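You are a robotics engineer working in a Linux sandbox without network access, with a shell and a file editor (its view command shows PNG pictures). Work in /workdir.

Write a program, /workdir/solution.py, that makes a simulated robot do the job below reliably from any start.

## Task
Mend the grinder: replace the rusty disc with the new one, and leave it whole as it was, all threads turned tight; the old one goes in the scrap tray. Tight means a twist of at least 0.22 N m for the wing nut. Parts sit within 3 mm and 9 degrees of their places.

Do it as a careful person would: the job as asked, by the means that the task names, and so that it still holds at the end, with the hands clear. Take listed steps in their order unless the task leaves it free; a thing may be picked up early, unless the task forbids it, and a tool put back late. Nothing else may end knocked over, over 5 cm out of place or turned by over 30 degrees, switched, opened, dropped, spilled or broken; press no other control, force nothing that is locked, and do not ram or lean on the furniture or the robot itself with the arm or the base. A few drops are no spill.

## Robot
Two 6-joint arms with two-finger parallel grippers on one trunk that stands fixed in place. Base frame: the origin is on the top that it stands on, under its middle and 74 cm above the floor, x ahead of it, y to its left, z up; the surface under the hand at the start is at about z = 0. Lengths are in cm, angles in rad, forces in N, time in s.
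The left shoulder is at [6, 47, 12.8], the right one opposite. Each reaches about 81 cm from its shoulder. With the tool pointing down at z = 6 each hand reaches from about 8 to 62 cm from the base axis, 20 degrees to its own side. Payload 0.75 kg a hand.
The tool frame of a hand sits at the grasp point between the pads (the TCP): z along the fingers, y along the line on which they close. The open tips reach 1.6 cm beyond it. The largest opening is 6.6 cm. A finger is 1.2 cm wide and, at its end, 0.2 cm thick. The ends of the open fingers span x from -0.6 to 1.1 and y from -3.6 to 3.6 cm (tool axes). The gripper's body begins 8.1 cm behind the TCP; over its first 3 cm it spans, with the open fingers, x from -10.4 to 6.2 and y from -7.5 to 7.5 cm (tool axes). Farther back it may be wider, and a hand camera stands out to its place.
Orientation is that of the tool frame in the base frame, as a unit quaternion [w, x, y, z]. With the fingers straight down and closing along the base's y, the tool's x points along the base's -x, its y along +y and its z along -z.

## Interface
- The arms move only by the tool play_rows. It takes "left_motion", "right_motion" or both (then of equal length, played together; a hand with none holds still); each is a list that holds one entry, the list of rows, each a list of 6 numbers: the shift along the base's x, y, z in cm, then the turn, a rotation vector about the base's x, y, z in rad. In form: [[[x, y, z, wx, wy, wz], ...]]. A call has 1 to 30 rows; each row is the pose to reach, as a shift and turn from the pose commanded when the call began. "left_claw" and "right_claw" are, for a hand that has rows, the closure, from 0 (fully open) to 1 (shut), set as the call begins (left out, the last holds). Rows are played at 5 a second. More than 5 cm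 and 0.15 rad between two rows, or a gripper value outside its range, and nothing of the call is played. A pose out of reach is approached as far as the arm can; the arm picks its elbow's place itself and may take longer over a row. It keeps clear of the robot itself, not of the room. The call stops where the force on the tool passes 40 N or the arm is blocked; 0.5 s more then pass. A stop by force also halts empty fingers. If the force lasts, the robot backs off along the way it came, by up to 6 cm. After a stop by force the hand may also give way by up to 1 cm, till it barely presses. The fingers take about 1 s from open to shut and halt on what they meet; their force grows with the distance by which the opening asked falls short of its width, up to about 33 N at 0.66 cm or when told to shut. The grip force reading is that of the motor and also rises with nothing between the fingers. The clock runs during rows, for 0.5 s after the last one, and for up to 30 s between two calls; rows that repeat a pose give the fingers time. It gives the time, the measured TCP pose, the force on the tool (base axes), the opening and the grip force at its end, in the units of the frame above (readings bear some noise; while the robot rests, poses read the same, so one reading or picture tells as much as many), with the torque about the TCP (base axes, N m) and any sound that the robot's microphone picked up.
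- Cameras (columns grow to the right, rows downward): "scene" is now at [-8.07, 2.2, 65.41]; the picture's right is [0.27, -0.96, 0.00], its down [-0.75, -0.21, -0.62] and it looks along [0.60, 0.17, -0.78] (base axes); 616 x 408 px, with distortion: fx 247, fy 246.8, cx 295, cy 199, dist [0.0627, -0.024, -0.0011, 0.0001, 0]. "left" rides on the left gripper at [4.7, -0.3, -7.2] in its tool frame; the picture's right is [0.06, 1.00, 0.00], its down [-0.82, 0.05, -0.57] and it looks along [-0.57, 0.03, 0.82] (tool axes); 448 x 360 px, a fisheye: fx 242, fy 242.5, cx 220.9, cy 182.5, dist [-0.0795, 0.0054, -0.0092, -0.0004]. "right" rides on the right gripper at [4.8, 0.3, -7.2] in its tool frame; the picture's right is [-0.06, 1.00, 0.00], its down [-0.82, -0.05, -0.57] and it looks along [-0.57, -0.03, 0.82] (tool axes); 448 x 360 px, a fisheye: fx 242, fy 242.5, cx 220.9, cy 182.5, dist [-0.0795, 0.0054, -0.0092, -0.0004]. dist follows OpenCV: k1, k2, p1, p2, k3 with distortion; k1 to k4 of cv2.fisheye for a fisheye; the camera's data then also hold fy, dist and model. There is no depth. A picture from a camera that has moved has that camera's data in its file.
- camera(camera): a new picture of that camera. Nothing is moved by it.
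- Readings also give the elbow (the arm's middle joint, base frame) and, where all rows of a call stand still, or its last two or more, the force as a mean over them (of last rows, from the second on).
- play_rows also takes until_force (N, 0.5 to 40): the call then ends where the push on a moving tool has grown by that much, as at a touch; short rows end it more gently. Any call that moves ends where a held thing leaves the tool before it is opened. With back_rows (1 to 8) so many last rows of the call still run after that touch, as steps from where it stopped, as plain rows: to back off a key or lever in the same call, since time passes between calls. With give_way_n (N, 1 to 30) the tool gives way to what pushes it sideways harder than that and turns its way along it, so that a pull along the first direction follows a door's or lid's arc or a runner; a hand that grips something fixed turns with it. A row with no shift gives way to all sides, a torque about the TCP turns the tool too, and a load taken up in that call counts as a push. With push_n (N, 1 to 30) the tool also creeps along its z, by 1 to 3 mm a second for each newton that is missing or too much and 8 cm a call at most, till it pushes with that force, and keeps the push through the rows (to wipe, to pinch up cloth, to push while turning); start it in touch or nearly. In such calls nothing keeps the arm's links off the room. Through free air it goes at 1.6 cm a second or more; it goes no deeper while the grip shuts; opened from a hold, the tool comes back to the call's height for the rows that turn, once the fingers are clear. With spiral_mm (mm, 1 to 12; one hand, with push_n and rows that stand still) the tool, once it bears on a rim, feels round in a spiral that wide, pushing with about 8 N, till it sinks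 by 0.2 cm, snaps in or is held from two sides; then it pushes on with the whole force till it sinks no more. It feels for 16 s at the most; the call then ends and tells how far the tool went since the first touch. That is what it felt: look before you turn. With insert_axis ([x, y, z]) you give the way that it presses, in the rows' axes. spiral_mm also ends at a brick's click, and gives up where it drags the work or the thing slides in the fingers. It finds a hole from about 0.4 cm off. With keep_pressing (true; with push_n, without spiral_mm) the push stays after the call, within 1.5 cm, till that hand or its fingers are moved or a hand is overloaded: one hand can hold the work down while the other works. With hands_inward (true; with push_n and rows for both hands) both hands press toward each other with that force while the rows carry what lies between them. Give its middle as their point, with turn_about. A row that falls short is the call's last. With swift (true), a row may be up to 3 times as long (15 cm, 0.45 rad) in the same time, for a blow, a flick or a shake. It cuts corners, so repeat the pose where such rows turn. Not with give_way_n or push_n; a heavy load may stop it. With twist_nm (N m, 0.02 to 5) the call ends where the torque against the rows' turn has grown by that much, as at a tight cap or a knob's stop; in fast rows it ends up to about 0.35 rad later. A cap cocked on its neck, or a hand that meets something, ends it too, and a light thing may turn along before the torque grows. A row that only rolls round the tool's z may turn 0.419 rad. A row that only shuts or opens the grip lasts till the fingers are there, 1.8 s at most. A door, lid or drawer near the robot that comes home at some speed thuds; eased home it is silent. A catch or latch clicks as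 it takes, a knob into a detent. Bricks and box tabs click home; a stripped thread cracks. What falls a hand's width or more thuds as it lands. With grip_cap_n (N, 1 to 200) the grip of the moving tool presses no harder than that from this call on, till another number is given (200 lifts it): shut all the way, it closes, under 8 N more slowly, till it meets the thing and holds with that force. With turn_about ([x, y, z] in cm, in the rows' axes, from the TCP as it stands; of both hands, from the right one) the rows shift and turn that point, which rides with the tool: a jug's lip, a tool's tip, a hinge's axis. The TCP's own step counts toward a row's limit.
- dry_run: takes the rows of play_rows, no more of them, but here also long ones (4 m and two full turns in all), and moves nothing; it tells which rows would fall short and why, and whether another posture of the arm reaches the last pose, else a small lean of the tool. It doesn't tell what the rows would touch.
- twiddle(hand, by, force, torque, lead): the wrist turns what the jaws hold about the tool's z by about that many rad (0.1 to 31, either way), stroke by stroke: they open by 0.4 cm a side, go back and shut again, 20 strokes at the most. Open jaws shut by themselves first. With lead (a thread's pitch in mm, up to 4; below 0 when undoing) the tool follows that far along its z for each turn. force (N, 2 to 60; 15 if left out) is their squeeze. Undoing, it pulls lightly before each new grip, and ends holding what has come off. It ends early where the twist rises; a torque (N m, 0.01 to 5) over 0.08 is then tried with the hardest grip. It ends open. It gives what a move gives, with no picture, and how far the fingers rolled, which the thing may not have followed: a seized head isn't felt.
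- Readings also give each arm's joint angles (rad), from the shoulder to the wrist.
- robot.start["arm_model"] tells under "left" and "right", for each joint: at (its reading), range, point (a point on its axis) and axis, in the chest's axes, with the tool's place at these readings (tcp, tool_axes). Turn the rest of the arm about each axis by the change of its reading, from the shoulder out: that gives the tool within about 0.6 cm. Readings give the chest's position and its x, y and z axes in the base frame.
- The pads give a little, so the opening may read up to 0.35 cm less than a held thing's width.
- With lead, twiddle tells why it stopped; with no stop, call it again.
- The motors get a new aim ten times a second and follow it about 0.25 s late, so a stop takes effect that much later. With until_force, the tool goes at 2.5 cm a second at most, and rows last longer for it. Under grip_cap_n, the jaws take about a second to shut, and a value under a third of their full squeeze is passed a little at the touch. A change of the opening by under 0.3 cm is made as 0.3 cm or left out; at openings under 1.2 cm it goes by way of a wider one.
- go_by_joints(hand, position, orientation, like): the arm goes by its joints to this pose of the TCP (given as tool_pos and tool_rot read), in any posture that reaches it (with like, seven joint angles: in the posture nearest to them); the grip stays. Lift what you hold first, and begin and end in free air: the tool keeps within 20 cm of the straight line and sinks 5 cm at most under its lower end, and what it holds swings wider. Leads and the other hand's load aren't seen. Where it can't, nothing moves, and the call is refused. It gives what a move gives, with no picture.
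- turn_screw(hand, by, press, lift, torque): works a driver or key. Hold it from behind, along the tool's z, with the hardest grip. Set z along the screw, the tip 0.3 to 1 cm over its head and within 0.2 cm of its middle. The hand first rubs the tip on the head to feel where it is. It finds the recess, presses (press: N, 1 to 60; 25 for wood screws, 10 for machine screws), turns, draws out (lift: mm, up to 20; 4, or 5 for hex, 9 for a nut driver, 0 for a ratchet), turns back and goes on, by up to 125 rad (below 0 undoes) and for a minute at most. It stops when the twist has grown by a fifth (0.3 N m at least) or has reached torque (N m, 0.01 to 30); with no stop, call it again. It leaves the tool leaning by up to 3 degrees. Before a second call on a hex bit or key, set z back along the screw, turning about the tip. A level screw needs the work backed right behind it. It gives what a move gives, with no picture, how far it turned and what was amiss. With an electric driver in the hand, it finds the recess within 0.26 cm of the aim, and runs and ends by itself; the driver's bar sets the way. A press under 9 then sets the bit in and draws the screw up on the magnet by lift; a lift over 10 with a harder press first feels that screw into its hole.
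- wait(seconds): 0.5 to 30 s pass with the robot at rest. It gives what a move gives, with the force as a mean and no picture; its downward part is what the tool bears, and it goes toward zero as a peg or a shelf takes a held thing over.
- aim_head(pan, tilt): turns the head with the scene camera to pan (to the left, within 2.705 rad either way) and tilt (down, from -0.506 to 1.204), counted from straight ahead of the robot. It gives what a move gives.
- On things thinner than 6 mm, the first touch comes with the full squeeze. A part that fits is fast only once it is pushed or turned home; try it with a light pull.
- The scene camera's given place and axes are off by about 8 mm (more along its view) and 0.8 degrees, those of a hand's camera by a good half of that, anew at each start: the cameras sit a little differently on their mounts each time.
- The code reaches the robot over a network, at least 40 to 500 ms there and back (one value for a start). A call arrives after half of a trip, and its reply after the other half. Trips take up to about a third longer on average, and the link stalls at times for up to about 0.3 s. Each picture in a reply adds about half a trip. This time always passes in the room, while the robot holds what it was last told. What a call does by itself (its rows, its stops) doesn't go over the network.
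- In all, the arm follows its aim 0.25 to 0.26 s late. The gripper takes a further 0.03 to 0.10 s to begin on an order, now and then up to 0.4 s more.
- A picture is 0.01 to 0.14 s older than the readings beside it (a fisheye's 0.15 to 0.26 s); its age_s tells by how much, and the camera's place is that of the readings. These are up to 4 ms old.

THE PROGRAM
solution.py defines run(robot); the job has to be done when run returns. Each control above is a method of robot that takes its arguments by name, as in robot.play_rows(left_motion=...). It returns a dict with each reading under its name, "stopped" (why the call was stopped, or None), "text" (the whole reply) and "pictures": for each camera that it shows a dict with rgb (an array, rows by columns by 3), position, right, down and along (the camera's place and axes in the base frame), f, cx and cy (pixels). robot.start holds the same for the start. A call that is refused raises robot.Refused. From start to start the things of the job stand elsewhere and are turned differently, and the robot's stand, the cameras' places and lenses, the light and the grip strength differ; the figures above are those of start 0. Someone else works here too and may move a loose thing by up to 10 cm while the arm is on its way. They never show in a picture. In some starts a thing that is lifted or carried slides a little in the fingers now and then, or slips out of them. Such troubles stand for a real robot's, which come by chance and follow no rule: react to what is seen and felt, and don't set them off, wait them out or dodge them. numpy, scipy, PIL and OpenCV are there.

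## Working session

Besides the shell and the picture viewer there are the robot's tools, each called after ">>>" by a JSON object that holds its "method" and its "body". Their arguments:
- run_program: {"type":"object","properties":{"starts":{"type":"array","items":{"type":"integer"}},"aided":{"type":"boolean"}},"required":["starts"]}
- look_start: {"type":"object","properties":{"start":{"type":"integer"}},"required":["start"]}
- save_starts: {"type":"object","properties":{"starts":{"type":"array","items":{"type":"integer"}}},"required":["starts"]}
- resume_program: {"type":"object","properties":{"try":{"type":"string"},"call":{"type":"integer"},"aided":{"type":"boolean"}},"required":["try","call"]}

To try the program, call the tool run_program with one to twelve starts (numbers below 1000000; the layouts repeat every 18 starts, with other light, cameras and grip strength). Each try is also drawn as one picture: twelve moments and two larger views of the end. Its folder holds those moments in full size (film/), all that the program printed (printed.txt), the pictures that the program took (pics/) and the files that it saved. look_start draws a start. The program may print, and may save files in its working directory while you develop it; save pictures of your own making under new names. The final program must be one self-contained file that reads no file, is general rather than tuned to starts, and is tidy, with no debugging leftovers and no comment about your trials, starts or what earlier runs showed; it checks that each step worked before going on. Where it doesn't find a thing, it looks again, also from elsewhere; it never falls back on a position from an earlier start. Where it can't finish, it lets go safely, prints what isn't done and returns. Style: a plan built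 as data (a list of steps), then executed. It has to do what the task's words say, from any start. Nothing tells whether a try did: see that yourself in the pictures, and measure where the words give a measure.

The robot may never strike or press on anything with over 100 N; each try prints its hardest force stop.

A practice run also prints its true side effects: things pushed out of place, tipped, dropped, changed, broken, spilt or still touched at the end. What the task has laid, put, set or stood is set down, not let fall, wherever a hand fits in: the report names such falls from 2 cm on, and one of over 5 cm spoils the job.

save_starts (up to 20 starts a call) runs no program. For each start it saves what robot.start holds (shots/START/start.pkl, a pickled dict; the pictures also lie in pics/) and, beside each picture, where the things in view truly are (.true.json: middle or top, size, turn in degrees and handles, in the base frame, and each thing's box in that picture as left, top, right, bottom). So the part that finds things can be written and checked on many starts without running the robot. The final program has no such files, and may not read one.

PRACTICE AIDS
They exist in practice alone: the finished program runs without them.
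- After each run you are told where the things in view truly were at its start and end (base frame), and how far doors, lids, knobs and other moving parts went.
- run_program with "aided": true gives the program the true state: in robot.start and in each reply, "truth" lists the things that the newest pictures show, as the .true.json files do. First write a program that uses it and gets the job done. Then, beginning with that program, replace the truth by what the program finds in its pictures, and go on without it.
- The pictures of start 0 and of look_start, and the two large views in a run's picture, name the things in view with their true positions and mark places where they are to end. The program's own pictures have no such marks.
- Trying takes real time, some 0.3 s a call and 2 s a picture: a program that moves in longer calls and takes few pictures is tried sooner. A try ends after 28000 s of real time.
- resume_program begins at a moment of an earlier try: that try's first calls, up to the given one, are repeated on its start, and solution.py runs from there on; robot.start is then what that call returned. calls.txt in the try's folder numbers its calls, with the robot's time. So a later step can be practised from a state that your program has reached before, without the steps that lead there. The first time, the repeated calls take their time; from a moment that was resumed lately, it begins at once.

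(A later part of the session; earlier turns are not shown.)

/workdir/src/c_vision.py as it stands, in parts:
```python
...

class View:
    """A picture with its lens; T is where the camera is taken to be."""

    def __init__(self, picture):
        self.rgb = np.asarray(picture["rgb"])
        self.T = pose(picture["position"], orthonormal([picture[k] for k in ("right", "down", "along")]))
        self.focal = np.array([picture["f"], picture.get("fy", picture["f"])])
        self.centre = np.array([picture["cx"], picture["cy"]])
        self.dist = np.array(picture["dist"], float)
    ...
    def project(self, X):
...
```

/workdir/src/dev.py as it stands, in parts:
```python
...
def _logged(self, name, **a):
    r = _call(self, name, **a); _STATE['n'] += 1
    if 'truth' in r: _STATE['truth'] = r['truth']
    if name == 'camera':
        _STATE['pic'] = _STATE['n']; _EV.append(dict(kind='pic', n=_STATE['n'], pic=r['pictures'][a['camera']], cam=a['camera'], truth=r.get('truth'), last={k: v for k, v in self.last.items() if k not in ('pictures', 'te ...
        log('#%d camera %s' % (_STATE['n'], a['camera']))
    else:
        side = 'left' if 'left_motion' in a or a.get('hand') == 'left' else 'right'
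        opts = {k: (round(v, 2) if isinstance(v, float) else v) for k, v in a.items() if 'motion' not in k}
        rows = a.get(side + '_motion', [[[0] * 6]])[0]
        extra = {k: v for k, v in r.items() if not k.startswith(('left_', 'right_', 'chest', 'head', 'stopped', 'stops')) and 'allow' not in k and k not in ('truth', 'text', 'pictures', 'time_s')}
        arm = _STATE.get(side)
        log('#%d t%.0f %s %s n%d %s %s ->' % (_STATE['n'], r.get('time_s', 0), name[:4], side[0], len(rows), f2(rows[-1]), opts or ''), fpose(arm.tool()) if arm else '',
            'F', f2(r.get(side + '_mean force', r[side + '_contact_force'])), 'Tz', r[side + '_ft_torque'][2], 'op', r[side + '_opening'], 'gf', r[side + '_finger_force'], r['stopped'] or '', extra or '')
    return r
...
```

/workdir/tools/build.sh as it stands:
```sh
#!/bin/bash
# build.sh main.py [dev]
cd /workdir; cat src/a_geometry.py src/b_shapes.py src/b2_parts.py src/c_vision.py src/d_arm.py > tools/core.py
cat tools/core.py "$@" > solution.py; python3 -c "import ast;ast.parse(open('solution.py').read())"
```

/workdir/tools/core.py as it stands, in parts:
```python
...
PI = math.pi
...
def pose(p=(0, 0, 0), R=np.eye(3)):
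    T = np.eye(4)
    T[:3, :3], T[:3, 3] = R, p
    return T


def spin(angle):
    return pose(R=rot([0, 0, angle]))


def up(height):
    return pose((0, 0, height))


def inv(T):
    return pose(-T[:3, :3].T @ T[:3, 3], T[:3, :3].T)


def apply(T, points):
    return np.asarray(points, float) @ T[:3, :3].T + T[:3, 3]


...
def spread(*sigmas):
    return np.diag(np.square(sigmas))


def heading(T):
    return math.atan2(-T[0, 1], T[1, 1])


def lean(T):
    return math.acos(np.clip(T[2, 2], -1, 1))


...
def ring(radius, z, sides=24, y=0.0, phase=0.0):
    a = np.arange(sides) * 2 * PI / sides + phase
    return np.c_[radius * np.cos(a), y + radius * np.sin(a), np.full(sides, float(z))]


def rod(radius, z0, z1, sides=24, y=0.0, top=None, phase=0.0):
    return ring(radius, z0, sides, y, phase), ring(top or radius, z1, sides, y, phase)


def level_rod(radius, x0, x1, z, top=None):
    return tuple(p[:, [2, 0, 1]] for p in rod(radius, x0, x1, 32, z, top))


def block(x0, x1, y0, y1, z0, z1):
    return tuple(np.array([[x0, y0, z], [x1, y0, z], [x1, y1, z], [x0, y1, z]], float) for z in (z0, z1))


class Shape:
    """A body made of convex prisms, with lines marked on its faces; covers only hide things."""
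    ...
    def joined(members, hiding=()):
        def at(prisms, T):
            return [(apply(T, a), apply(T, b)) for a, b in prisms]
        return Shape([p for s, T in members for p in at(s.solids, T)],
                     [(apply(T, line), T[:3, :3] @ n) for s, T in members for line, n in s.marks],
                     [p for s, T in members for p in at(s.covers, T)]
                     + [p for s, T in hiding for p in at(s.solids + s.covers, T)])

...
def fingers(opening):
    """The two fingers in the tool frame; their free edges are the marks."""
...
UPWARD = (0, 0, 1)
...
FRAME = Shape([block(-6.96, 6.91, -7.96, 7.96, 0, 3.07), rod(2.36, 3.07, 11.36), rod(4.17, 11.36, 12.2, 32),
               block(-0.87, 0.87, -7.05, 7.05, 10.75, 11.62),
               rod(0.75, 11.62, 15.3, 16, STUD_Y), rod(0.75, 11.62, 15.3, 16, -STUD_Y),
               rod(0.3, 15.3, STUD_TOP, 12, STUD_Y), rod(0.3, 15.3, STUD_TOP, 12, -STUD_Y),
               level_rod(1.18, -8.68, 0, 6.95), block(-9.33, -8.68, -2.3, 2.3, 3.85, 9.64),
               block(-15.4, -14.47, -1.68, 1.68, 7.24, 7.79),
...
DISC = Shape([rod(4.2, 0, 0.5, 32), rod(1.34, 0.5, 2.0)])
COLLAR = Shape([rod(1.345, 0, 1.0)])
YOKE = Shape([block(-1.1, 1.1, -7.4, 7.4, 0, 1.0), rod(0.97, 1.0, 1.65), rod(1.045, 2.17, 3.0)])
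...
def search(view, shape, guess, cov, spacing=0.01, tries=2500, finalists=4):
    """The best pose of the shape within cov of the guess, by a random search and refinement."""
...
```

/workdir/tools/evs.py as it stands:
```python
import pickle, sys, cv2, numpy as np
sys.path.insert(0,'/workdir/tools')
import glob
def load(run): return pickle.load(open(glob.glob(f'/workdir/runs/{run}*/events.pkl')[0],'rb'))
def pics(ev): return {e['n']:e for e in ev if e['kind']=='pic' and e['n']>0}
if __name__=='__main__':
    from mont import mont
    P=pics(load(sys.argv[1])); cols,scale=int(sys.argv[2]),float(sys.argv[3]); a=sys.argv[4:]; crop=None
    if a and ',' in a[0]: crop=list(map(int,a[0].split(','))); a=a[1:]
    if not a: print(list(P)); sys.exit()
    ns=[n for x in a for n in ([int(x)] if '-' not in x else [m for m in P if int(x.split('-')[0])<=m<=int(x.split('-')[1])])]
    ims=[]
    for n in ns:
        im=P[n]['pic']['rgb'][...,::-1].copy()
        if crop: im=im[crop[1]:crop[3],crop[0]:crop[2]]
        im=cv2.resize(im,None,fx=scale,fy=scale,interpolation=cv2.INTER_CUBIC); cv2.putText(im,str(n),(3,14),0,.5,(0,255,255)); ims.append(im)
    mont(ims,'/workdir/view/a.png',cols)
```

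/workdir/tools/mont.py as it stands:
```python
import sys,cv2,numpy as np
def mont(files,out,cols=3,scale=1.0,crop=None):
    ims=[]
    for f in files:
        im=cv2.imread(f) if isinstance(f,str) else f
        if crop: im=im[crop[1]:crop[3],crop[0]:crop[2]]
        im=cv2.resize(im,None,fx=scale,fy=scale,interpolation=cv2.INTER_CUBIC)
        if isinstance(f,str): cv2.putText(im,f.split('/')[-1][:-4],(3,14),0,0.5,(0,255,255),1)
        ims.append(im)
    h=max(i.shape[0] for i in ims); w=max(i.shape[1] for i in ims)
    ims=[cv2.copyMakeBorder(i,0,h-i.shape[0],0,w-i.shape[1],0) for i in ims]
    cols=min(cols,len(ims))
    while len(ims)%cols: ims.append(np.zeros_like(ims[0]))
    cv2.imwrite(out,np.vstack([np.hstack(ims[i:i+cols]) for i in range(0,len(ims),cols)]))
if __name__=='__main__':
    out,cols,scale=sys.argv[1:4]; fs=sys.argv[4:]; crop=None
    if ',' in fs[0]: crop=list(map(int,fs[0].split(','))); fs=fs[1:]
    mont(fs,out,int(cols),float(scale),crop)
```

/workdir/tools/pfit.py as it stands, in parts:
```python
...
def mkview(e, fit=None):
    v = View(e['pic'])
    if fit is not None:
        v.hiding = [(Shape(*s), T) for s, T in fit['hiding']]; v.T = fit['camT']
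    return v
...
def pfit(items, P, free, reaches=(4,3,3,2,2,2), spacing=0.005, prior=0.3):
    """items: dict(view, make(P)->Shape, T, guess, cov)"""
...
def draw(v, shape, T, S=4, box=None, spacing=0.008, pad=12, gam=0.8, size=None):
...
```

View /workdir/view/b.png

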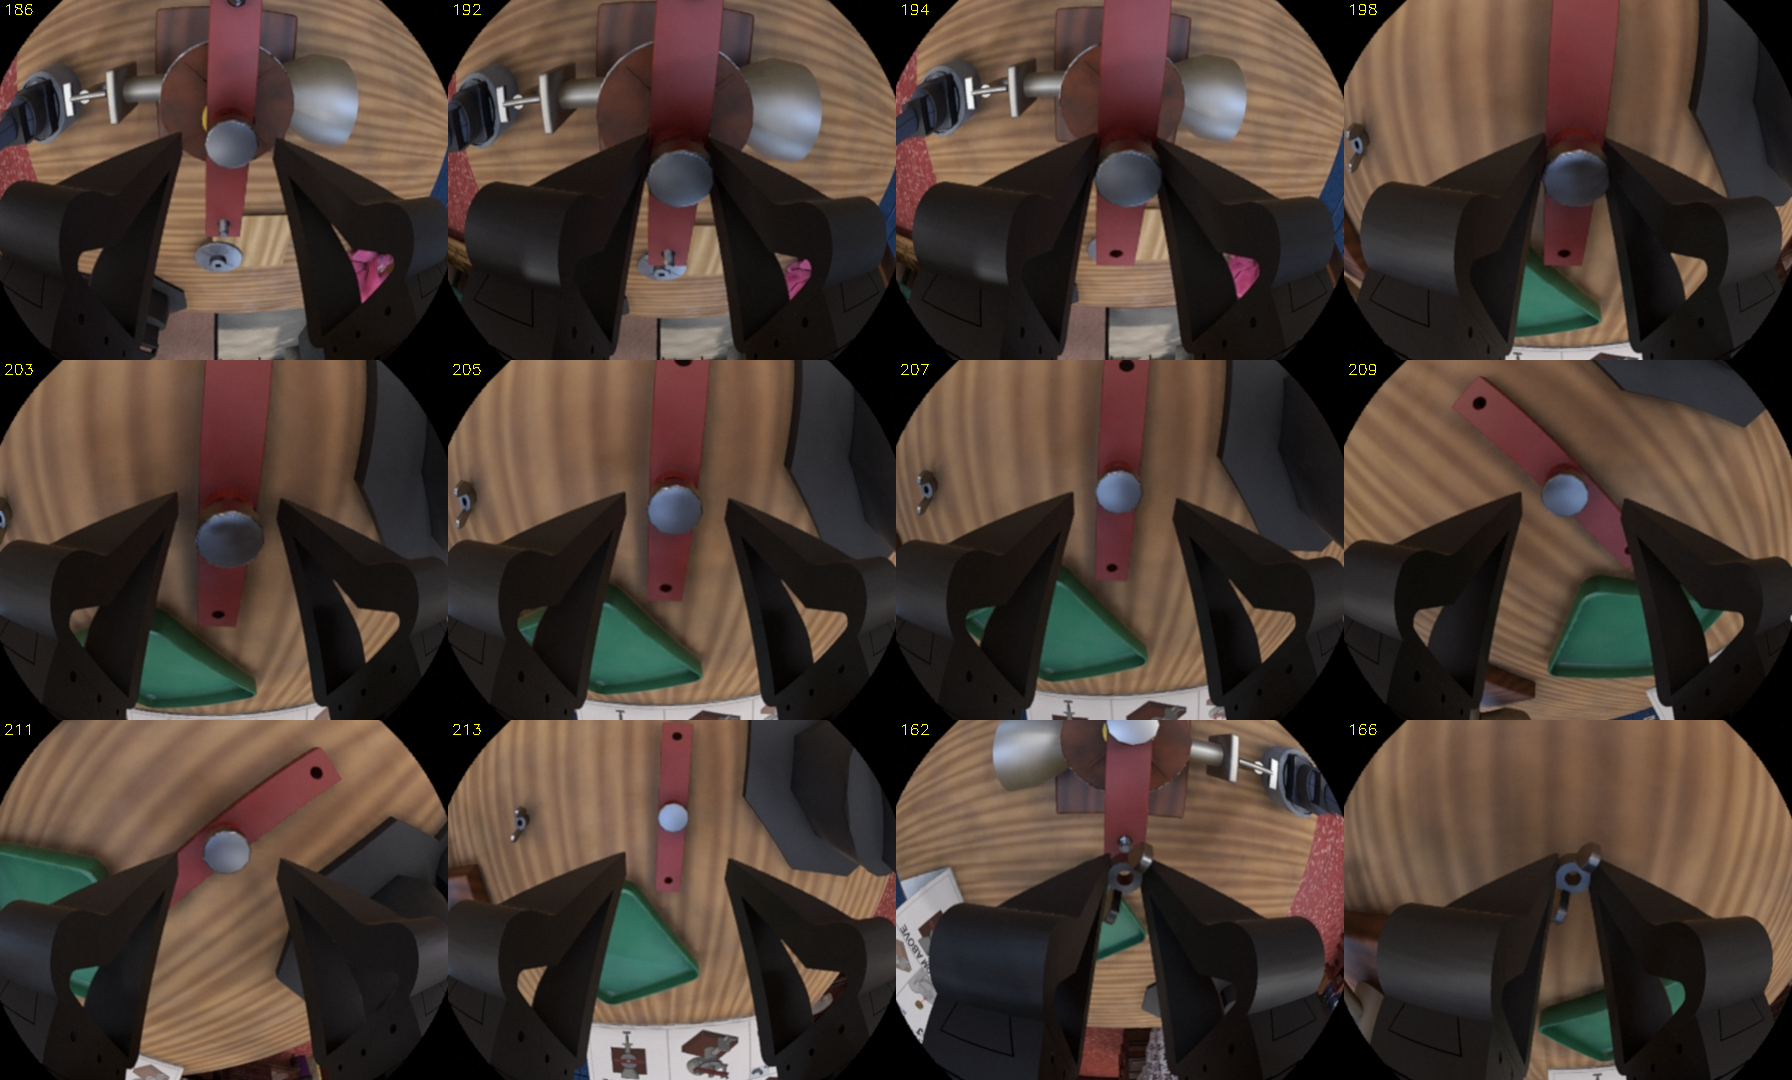

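View /workdir/view/a.png

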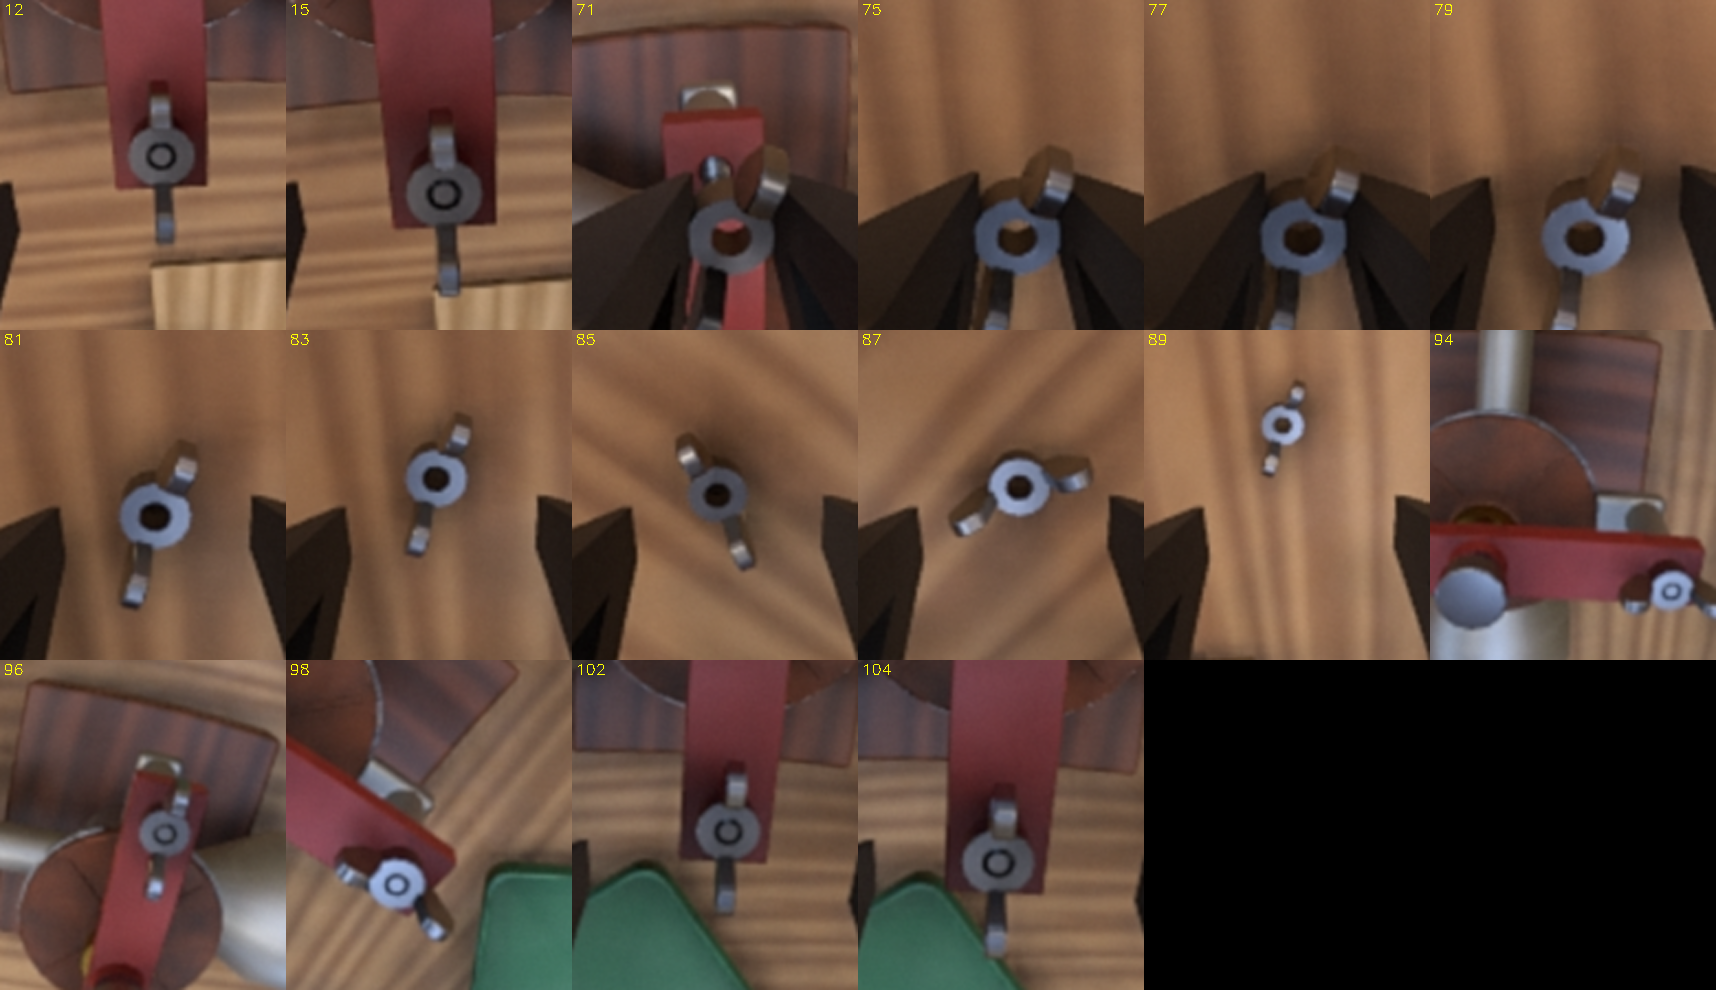

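```bash
cd /workdir/tools && cat > f2.py <<'EOF'
from pfit import *
ev = load('018'); Pc = pics(ev); F = {e['n']: e for e in ev if e['kind'] == 'fit' and e['name'] == 'joined'}
ev7 = load('017'); P7 = pics(ev7); F7 = {e['n']: e for e in ev7 if e['kind'] == 'fit' and e['name'] == 'joined'}
def hide(v, e, ref):
    v.hiding = [(fingers(e['last'][e['cam'] + '_opening'])[1], ref['hiding'][0][1])]; return v
def yoke(P): return Shape([block(-P['w'], P['w'], -P['l'], P['l'], 0, P['t']), rod(P['br'], P['t'], P['bh']), rod(P['kr'], P['k0'], P['k1'])], [(ring(P['hr'], P['t'], 12, s * P['hy']), UPWARD) for s in (1, -1)])
def nut(P):
    def wing(side):
        profile = np.array([(0.6, P['z0']), (P['y1'], P['z1']), (P['y2'], P['z2']), (P['y3'], P['z3']), (P['y4'], P['z4']), (P['y5'], P['z5']), (0.6, P['z6'])])
        return tuple(np.c_[np.full(len(profile), x), profile * [side, 1]] for x in (-P['ww'], P['ww']))
    return Shape([rod(P['nr0'], 0, P['nh'], 16, top=P['nr']), wing(1), wing(-1)], [(ring(P['nb'], P['nh'], 12), UPWARD)])
P = dict(w=1.1, l=7.4, t=1., br=.97, bh=1.65, kr=1.045, k0=2.17, k1=3., hr=.37, hy=6.2,
  z0=.15, y1=1.3, z1=.45, y2=1.8, z2=1.3, y3=1.7, z3=1.85, y4=1.35, z4=2., y5=.95, z5=1.6, z6=.95, ww=.19, nr0=.7, nr=.7, nh=.92, nb=.31)
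it = []
for n in (203, 205, 207, 209, 211, 213):
    v = hide(mkview(Pc[n]), Pc[n], F[186]); g = inv(v.T) @ pose((12, 31, 0)) @ spin(PI / 2)
    f = search(v, yoke(P), g, spread(.8, .8, .5, .05, .05, .06)); print(n, f.score, (v.T @ f.T)[:3, 3], np.degrees(lean(v.T @ f.T)), np.degrees(heading(v.T @ f.T)))
    it.append(dict(view=v, make=yoke, T=f.T, guess=f.T, cov=spread(1, 1, 1, .2, .2, .2)))
for n in (186, 188):
    it.append(dict(view=mkview(Pc[n], F[n]), make=lambda P: Shape.joined([(FRAME, pose()), (DISC, up(12.2)), (COLLAR, up(14.2)), (yoke(P), up(15.3))]), T=F[n]['T'], guess=F[n]['T'], cov=F[n]['cov']))
P = pfit(it, P, ['w', 't', 'l', 'br', 'bh', 'kr', 'k0', 'k1', 'hr'], reaches=(3, 2, 2, 2))
mont([draw(i['view'], i['make'](P), i['T'], size=560) for i in it], '/workdir/view/a.png', 4)
it = []
for PP, ns, ref, c in ((Pc, (171, 173, 175, 177, 179), F[186], (12, 17, 0)), (P7, (79, 81, 83, 85, 87), F7[12], (12, -17, 0))):
  for n in ns:
    v = hide(mkview(PP[n]), PP[n], ref); g = inv(v.T) @ pose(c) @ spin(PI / 2 + .3)
    f = search(v, nut(P), g, spread(.6, .6, .4, .03, .03, .3), 0.005, 6000); print(n, f.score, (v.T @ f.T)[:3, 3], np.degrees(lean(v.T @ f.T)), np.degrees(heading(v.T @ f.T)))
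    it.append(dict(view=v, make=nut, T=f.T, guess=pose(f.T[:3, 3], (g @ spin(heading(inv(g) @ f.T)))[:3, :3]), cov=spread(1, 1, 1, .03, .03, .3)))
for n in (4, 6, 8, 12, 15, 94, 96, 98):
    mem = [(FRAME, pose()), (DISC, up(12.2)), (COLLAR, up(14.2)), (YOKE, up(15.3))]
    it.append(dict(view=mkview(P7[n], F7[n]), make=lambda P, n=n: Shape.joined(mem + [(nut(P), pose((0, s * 6.2, 16.3))) for s in ((1, -1) if n < 20 else (1,))]), T=F7[n]['T'], guess=F7[n]['T'], cov=F7[n]['cov']))
P = pfit(it, P, 'z0 y1 z1 y2 z2 y3 z3 y4 z4 y5 z5 z6 ww nr0 nr nh nb'.split(), reaches=(3, 2, 2, 2), spacing=0.004, prior=0.1)
mont([draw(i['view'], nut(P), i['T'], size=350, spacing=0.005) for i in it[:10]] + [draw(i['view'], nut(P), i['T'] @ pose((0, s * 6.2, 16.3)), size=350, spacing=0.005) for i, s in zip(it[13:], (-1, -1, 1, 1, 1))], '/workdir/view/b.png', 5)
EOF
time python3 f2.py
```

```text
203 0.48193755504213515 [11.693 31.186 -0.077] 1.890619675416129 88.98123031147237
205 0.5654913649051432 [11.687 31.135 -0.067] 3.021314667663322 88.95442184813005
207 0.5529513990188831 [11.766 31.111 -0.096] 2.8664285351446233 89.0036301343982
209 0.6324373961672871 [11.918 31.144 -0.117] 0.5880040573679264 88.96913182714512
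211 0.6840220660943096 [11.541 31.088 -0.2  ] 0.9162132375160779 89.11747542324548
213 0.5587142764991139 [11.835 31.087 -0.159] 1.9163015137296258 89.18268389267998
{'w': (1.085, 0.002), 't': (0.99, 0.013), 'l': (7.394, 0.012), 'br': (0.986, 0.005), 'bh': (1.771, 0.022), 'kr': (1.045, 0.003), 'k0': (2.093, 0.02), 'k1': (2.939, 0.016), 'hr': (0.359, 0.005)}
[0.428 0.505 0.478 0.595 0.628 0.488 0.566 0.525]
171 0.34453351939785487 [11.675 17.386  0.192] 4.286126707413521 98.42736155162326
173 0.39321293941062957 [11.766 17.366  0.192] 1.1185297128938534 96.92870553312495
175 0.6649657744761809 [11.793 17.318  0.087] 2.356968459870114 66.72796253562959
177 0.6062176798998642 [12.02  17.333  0.101] 1.4668763986372226 66.75675434305761
179 0.47192815860030163 [11.664 17.183  0.183] 1.5039561771797034 88.59142548957102
79 0.3422960631228096 [ 11.781 -16.577  -0.555] 2.1608375106749467 72.37334337439611
81 0.3793695636929472 [ 10.659 -16.469   0.66 ] 1.6043621013980518 96.57940065624248
83 0.6739644087071159 [ 10.581 -16.404   0.569] 3.39704996190532 66.02693689691318
85 0.4021766838062153 [ 11.304 -16.617  -0.671] 2.682298248446629 73.62081263003293
87 0.45368354531277716 [ 10.407 -16.904   0.646] 0.485150393425615 92.06632461423409
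{'z0': (0.055, 0.047), 'y1': (1.254, 0.04), 'z1': (0.411, 0.049), 'y2': (1.773, 0.009), 'z2': (1.257, 0.027), 'y3': (1.629, 0.006), 'z3': (1.9, 0.012), 'y4': (1.331, 0.006), 'z4': (2.029, 0.011), 'y5': (0.89, 0.006), 'z5': (1.827, 0.013), 'z6': (0.872, 0.042), 'ww': (0.182, 0.002), 'nr0': (0.683, 0.005), 'nr': (0.709, 0.002), 'nh': (0.925, 0.008), 'nb': (0.325, 0.003)}
[0.359 0.329 0.658 0.639 0.402 0.261 0.359 0.69  0.339 0.413 0.58  0.545 0.581 0.611 0.608 0.56  0.494 0.587]
real	0m9.746s
user	0m9.633s
sys	0m0.635s
```

View /workdir/view/b.png

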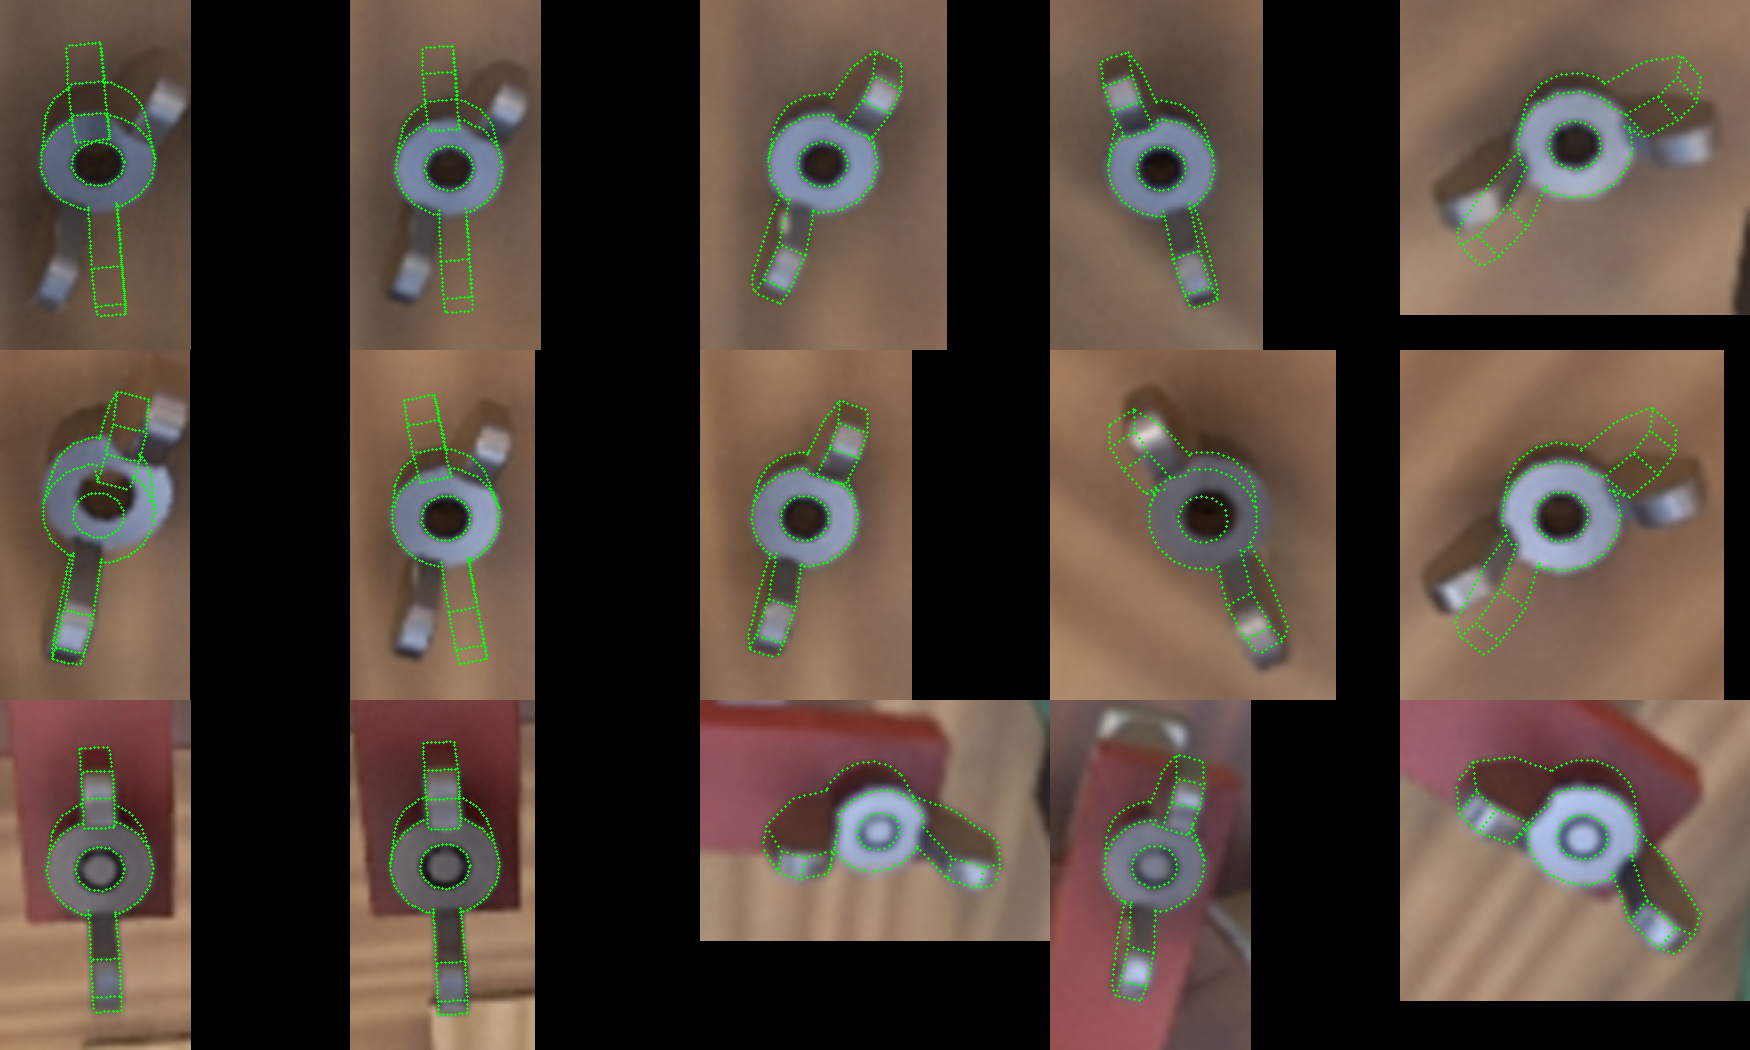

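View /workdir/view/a.png

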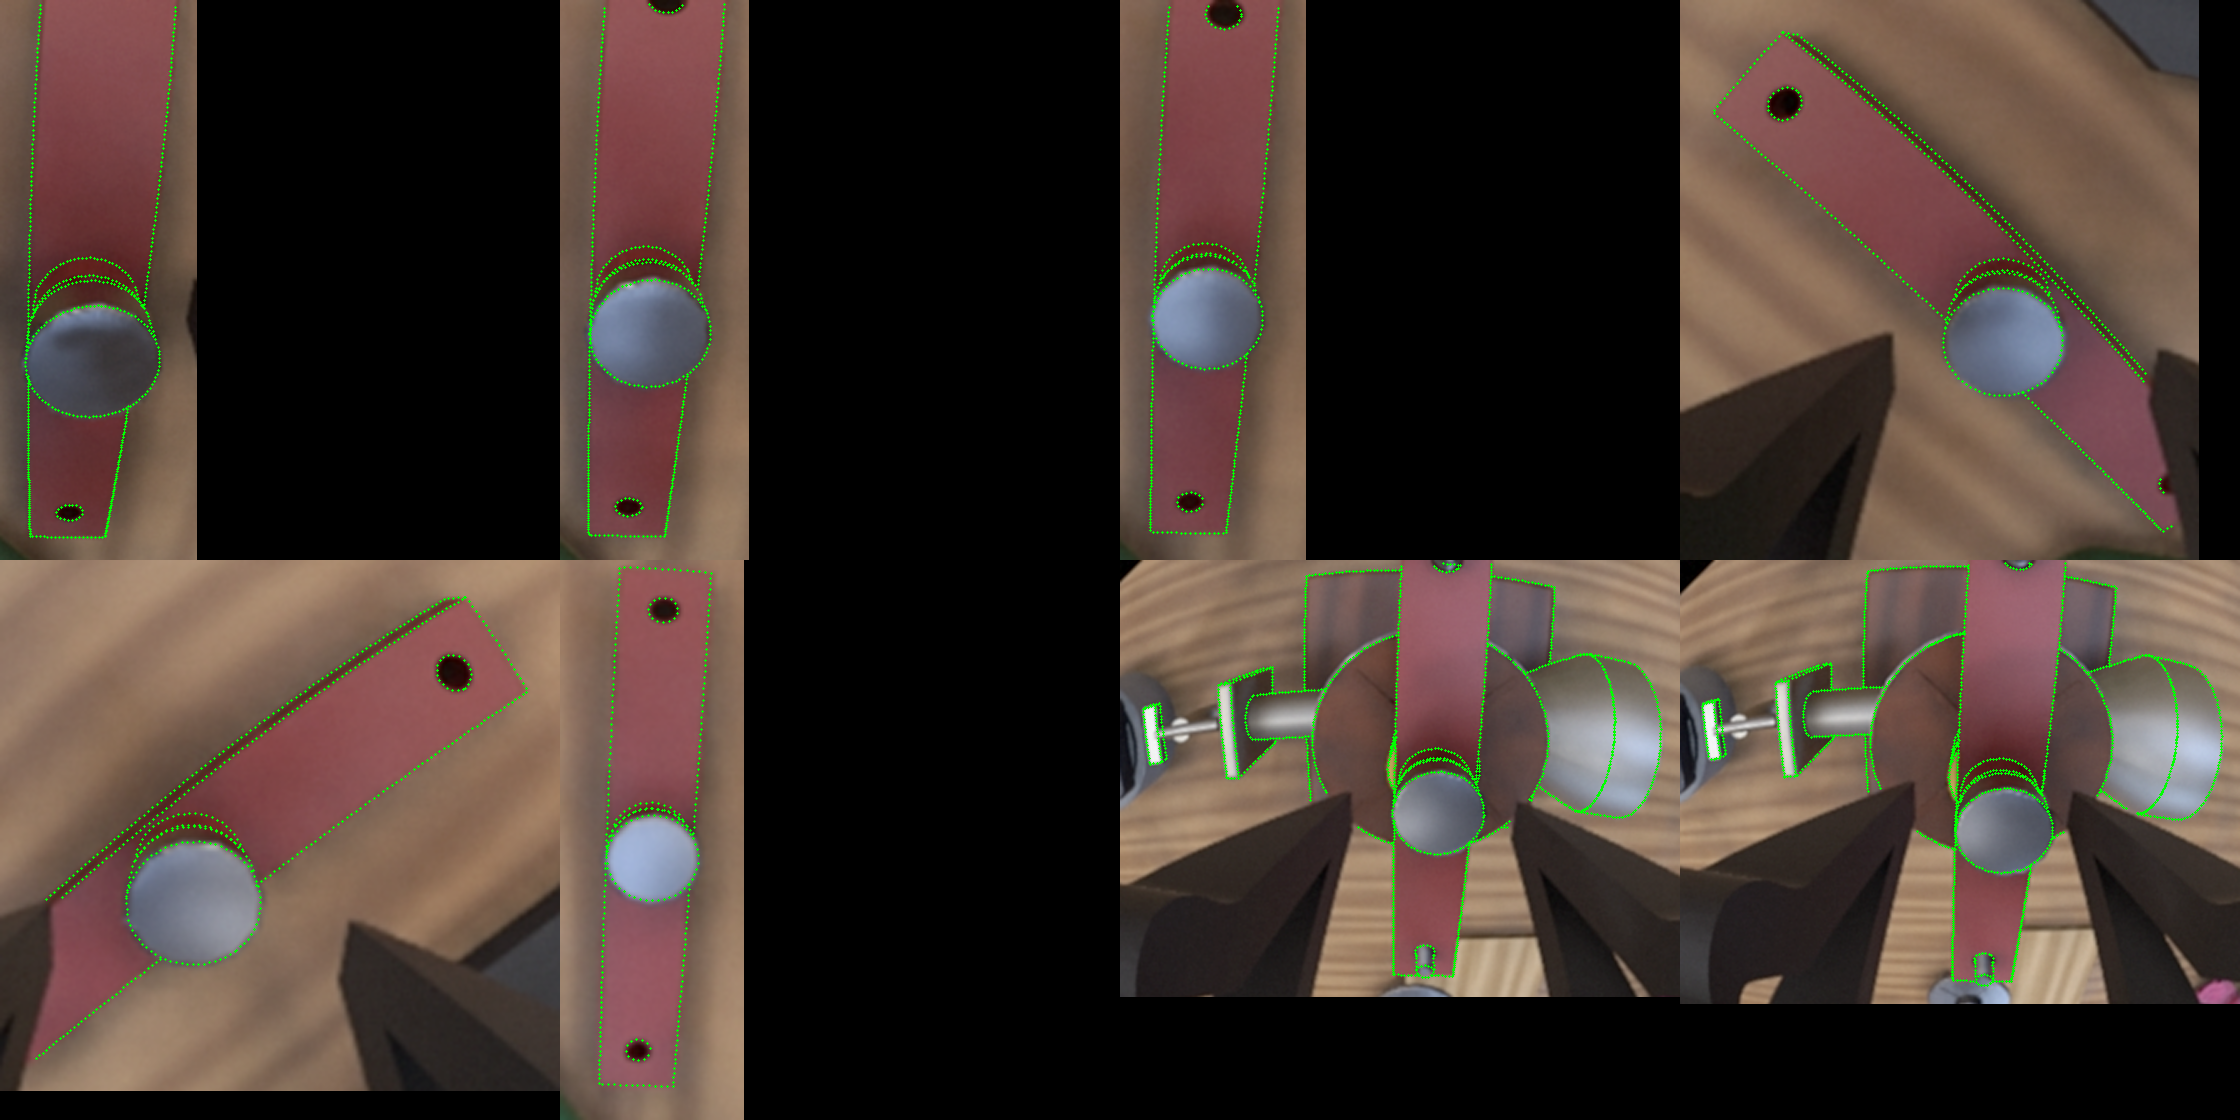

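```bash
cd /workdir && cat > src/b2_parts.py <<'EOF'
TIP = 1.6                       # the fingertips lie this far beyond the TCP
STUD_Y, STUD_TOP = 6.2, 17.2    # in the grinder's frame: z up its shaft, y along the yoke, x to the hopper
SHAFT_TOP = 15.1
UPWARD = (0, 0, 1)


def square(half, z):
    return ring(half * math.sqrt(2), z, 4, phase=PI / 4)


def post(y):
    return [rod(0.75, 11.62, 15.3, 16, y), rod(0.3, 15.3, 16.95, 12, y), rod(0.3, 16.95, STUD_TOP, 12, y, 0.19)]


def rib(angle):
    return tuple(apply(spin(angle), face) for face in block(1.3, 3.82, -0.11, 0.11, 0.52, 0.8))


def wing(side):
    profile = np.array([(0.6, 0.1), (1.25, 0.41), (1.78, 1.26), (1.63, 1.9), (1.33, 2.02), (0.9, 1.8), (0.6, 0.87)])
    return tuple(np.c_[np.full(len(profile), x), profile * [side, 1]] for x in (-0.18, 0.18))


FRAME = Shape([block(-6.96, 6.91, -7.96, 7.96, 0, 3.07), rod(2.36, 3.07, 11.36), rod(4.17, 11.36, 12.2, 32),
               block(-0.87, 0.87, -7.05, 7.05, 10.75, 11.62), *post(STUD_Y), *post(-STUD_Y),
               (square(0.51, 12.2), square(0.51, 14.85)), (square(0.51, 14.85), square(0.35, SHAFT_TOP)),
               level_rod(1.18, -8.68, 0, 6.95), block(-9.33, -8.68, -2.3, 2.3, 3.85, 9.64),
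               block(-15.4, -14.47, -1.68, 1.68, 7.24, 7.79),
               level_rod(1.27, 2.1, 7.4, 7.59, 4.06), level_rod(4.06, 7.4, 9.75, 7.59, 4.17)])
DISC = Shape([rod(4.18, 0, 0.52, 32), rod(1.34, 0.52, 2.02), *(rib(k * PI / 4) for k in (1, 3, 5, 7))],
             [(square(0.523, 2.02), UPWARD)])
COLLAR = Shape([rod(1.36, 0, 0.98)], [(ring(0.738, 0.98), UPWARD)])
YOKE = Shape([block(-1.085, 1.085, -7.4, 7.4, 0, 1.0), rod(0.985, 1.0, 1.77), rod(1.045, 2.09, 2.94)],
             [(ring(0.36, 1.0, 12, y), UPWARD) for y in (STUD_Y, -STUD_Y)])
NUT = Shape([rod(0.7, 0, 0.92, 16), wing(1), wing(-1)], [(ring(0.32, 0.92, 12), UPWARD)])
TRAY = Shape(marks=[(square(7.5, 2.2), UPWARD), (square(7.1, 2.2), UPWARD)])
EOF
sed -i 's/^class View:/EDGE = 0.035                    # brightness step that counts as half an edge\n\n\nclass View:/' src/c_vision.py
tools/build.sh src/x4.py src/dev.py
cat > tools/m1.py <<'EOF'
from pfit import *
import pickle, json
ims=[]; 
xs=np.arange(62,-2,-.25); ys=np.arange(45,-45,-.25); G=np.stack([*np.meshgrid(xs,ys,indexing='ij'),np.zeros((len(xs),len(ys)))],-1)
for s in range(18):
    st=pickle.load(open(f'/workdir/shots/{s}/start.pkl','rb')); v=View(st['pictures']['scene'])
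    uv=v.project(apply(inv(v.T),G)).astype(np.float32)
    im=cv2.remap(v.rgb,uv,None,cv2.INTER_LINEAR)[...,::-1].copy(); cv2.putText(im,str(s),(3,14),0,.5,(0,255,255)); ims.append(im)
mont(ims,'/workdir/view/a.png',5)
print(open('/workdir/shots/3/pics/000_scene.true.json').read()[:1500])
EOF
cd tools; python3 m1.py
```

```text
{"time_s": 0.0, "things": [{"name": "new disc", "centre": [18.9, -29.7, 1.7], "size": [8.4, 8.4, 2.0], "yaw": -59.0, "tilt": 9, "foot_top_z": [-0.2, 3.5], "box": [408, 201, 443, 235]}, {"name": "brass collar", "centre": [22.8, 1.0, 14.7], "size": [2.7, 2.7, 1.0], "yaw": -90.0, "tilt": 0, "foot_top_z": [14.2, 15.2], "box": [301, 170, 311, 174]}, {"name": "red yoke", "centre": [22.8, 1.0, 16.8], "size": [14.8, 2.2, 3.0], "yaw": -90.0, "tilt": 0, "foot_top_z": [15.3, 18.3], "box": [272, 155, 341, 173]}, {"name": "wing nut", "centre": [22.8, 7.2, 17.3], "size": [3.6, 1.4, 2.0], "yaw": -90.0, "tilt": 0, "foot_top_z": [16.3, 18.3], "box": [269, 155, 286, 165]}, {"name": "wing nut", "centre": [22.8, -5.2, 17.3], "size": [3.6, 1.4, 2.0], "yaw": -90.0, "tilt": 0, "foot_top_z": [16.3, 18.3], "box": [328, 159, 345, 169]}, {"name": "rusty disc", "centre": [22.8, 1.0, 13.2], "size": [8.4, 8.4, 2.0], "yaw": -90.0, "tilt": 0, "foot_top_z": [12.2, 14.2], "box": [288, 158, 325, 190]}, {"name": "mill scrap", "top": [26.4, 34.2, 0.4], "size": [14.4, 14.4], "yaw": -123.0}, {"name": "masa grinder", "centre": [20.0, 1.0, 8.6], "size": [16.0, 25.1, 17.2], "yaw": -90.0, "tilt": 0, "foot_top_z": [0.0, 17.2], "box": [271, 141, 338, 246]}, {"name": "spares board", "centre": [27.0, -26.5, 0.5], "size": [13.0, 13.0, 0.9], "yaw": -89.0, "tilt": 0, "foot_top_z": [0.0, 0.9], "box": [381, 168, 437, 212]}, {"name": "scrap tray", "centre": [26.4, 34.2, 1.1], "size": [15.0, 15.0, 2.2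], "yaw": -123.0, "tilt": 0,
```

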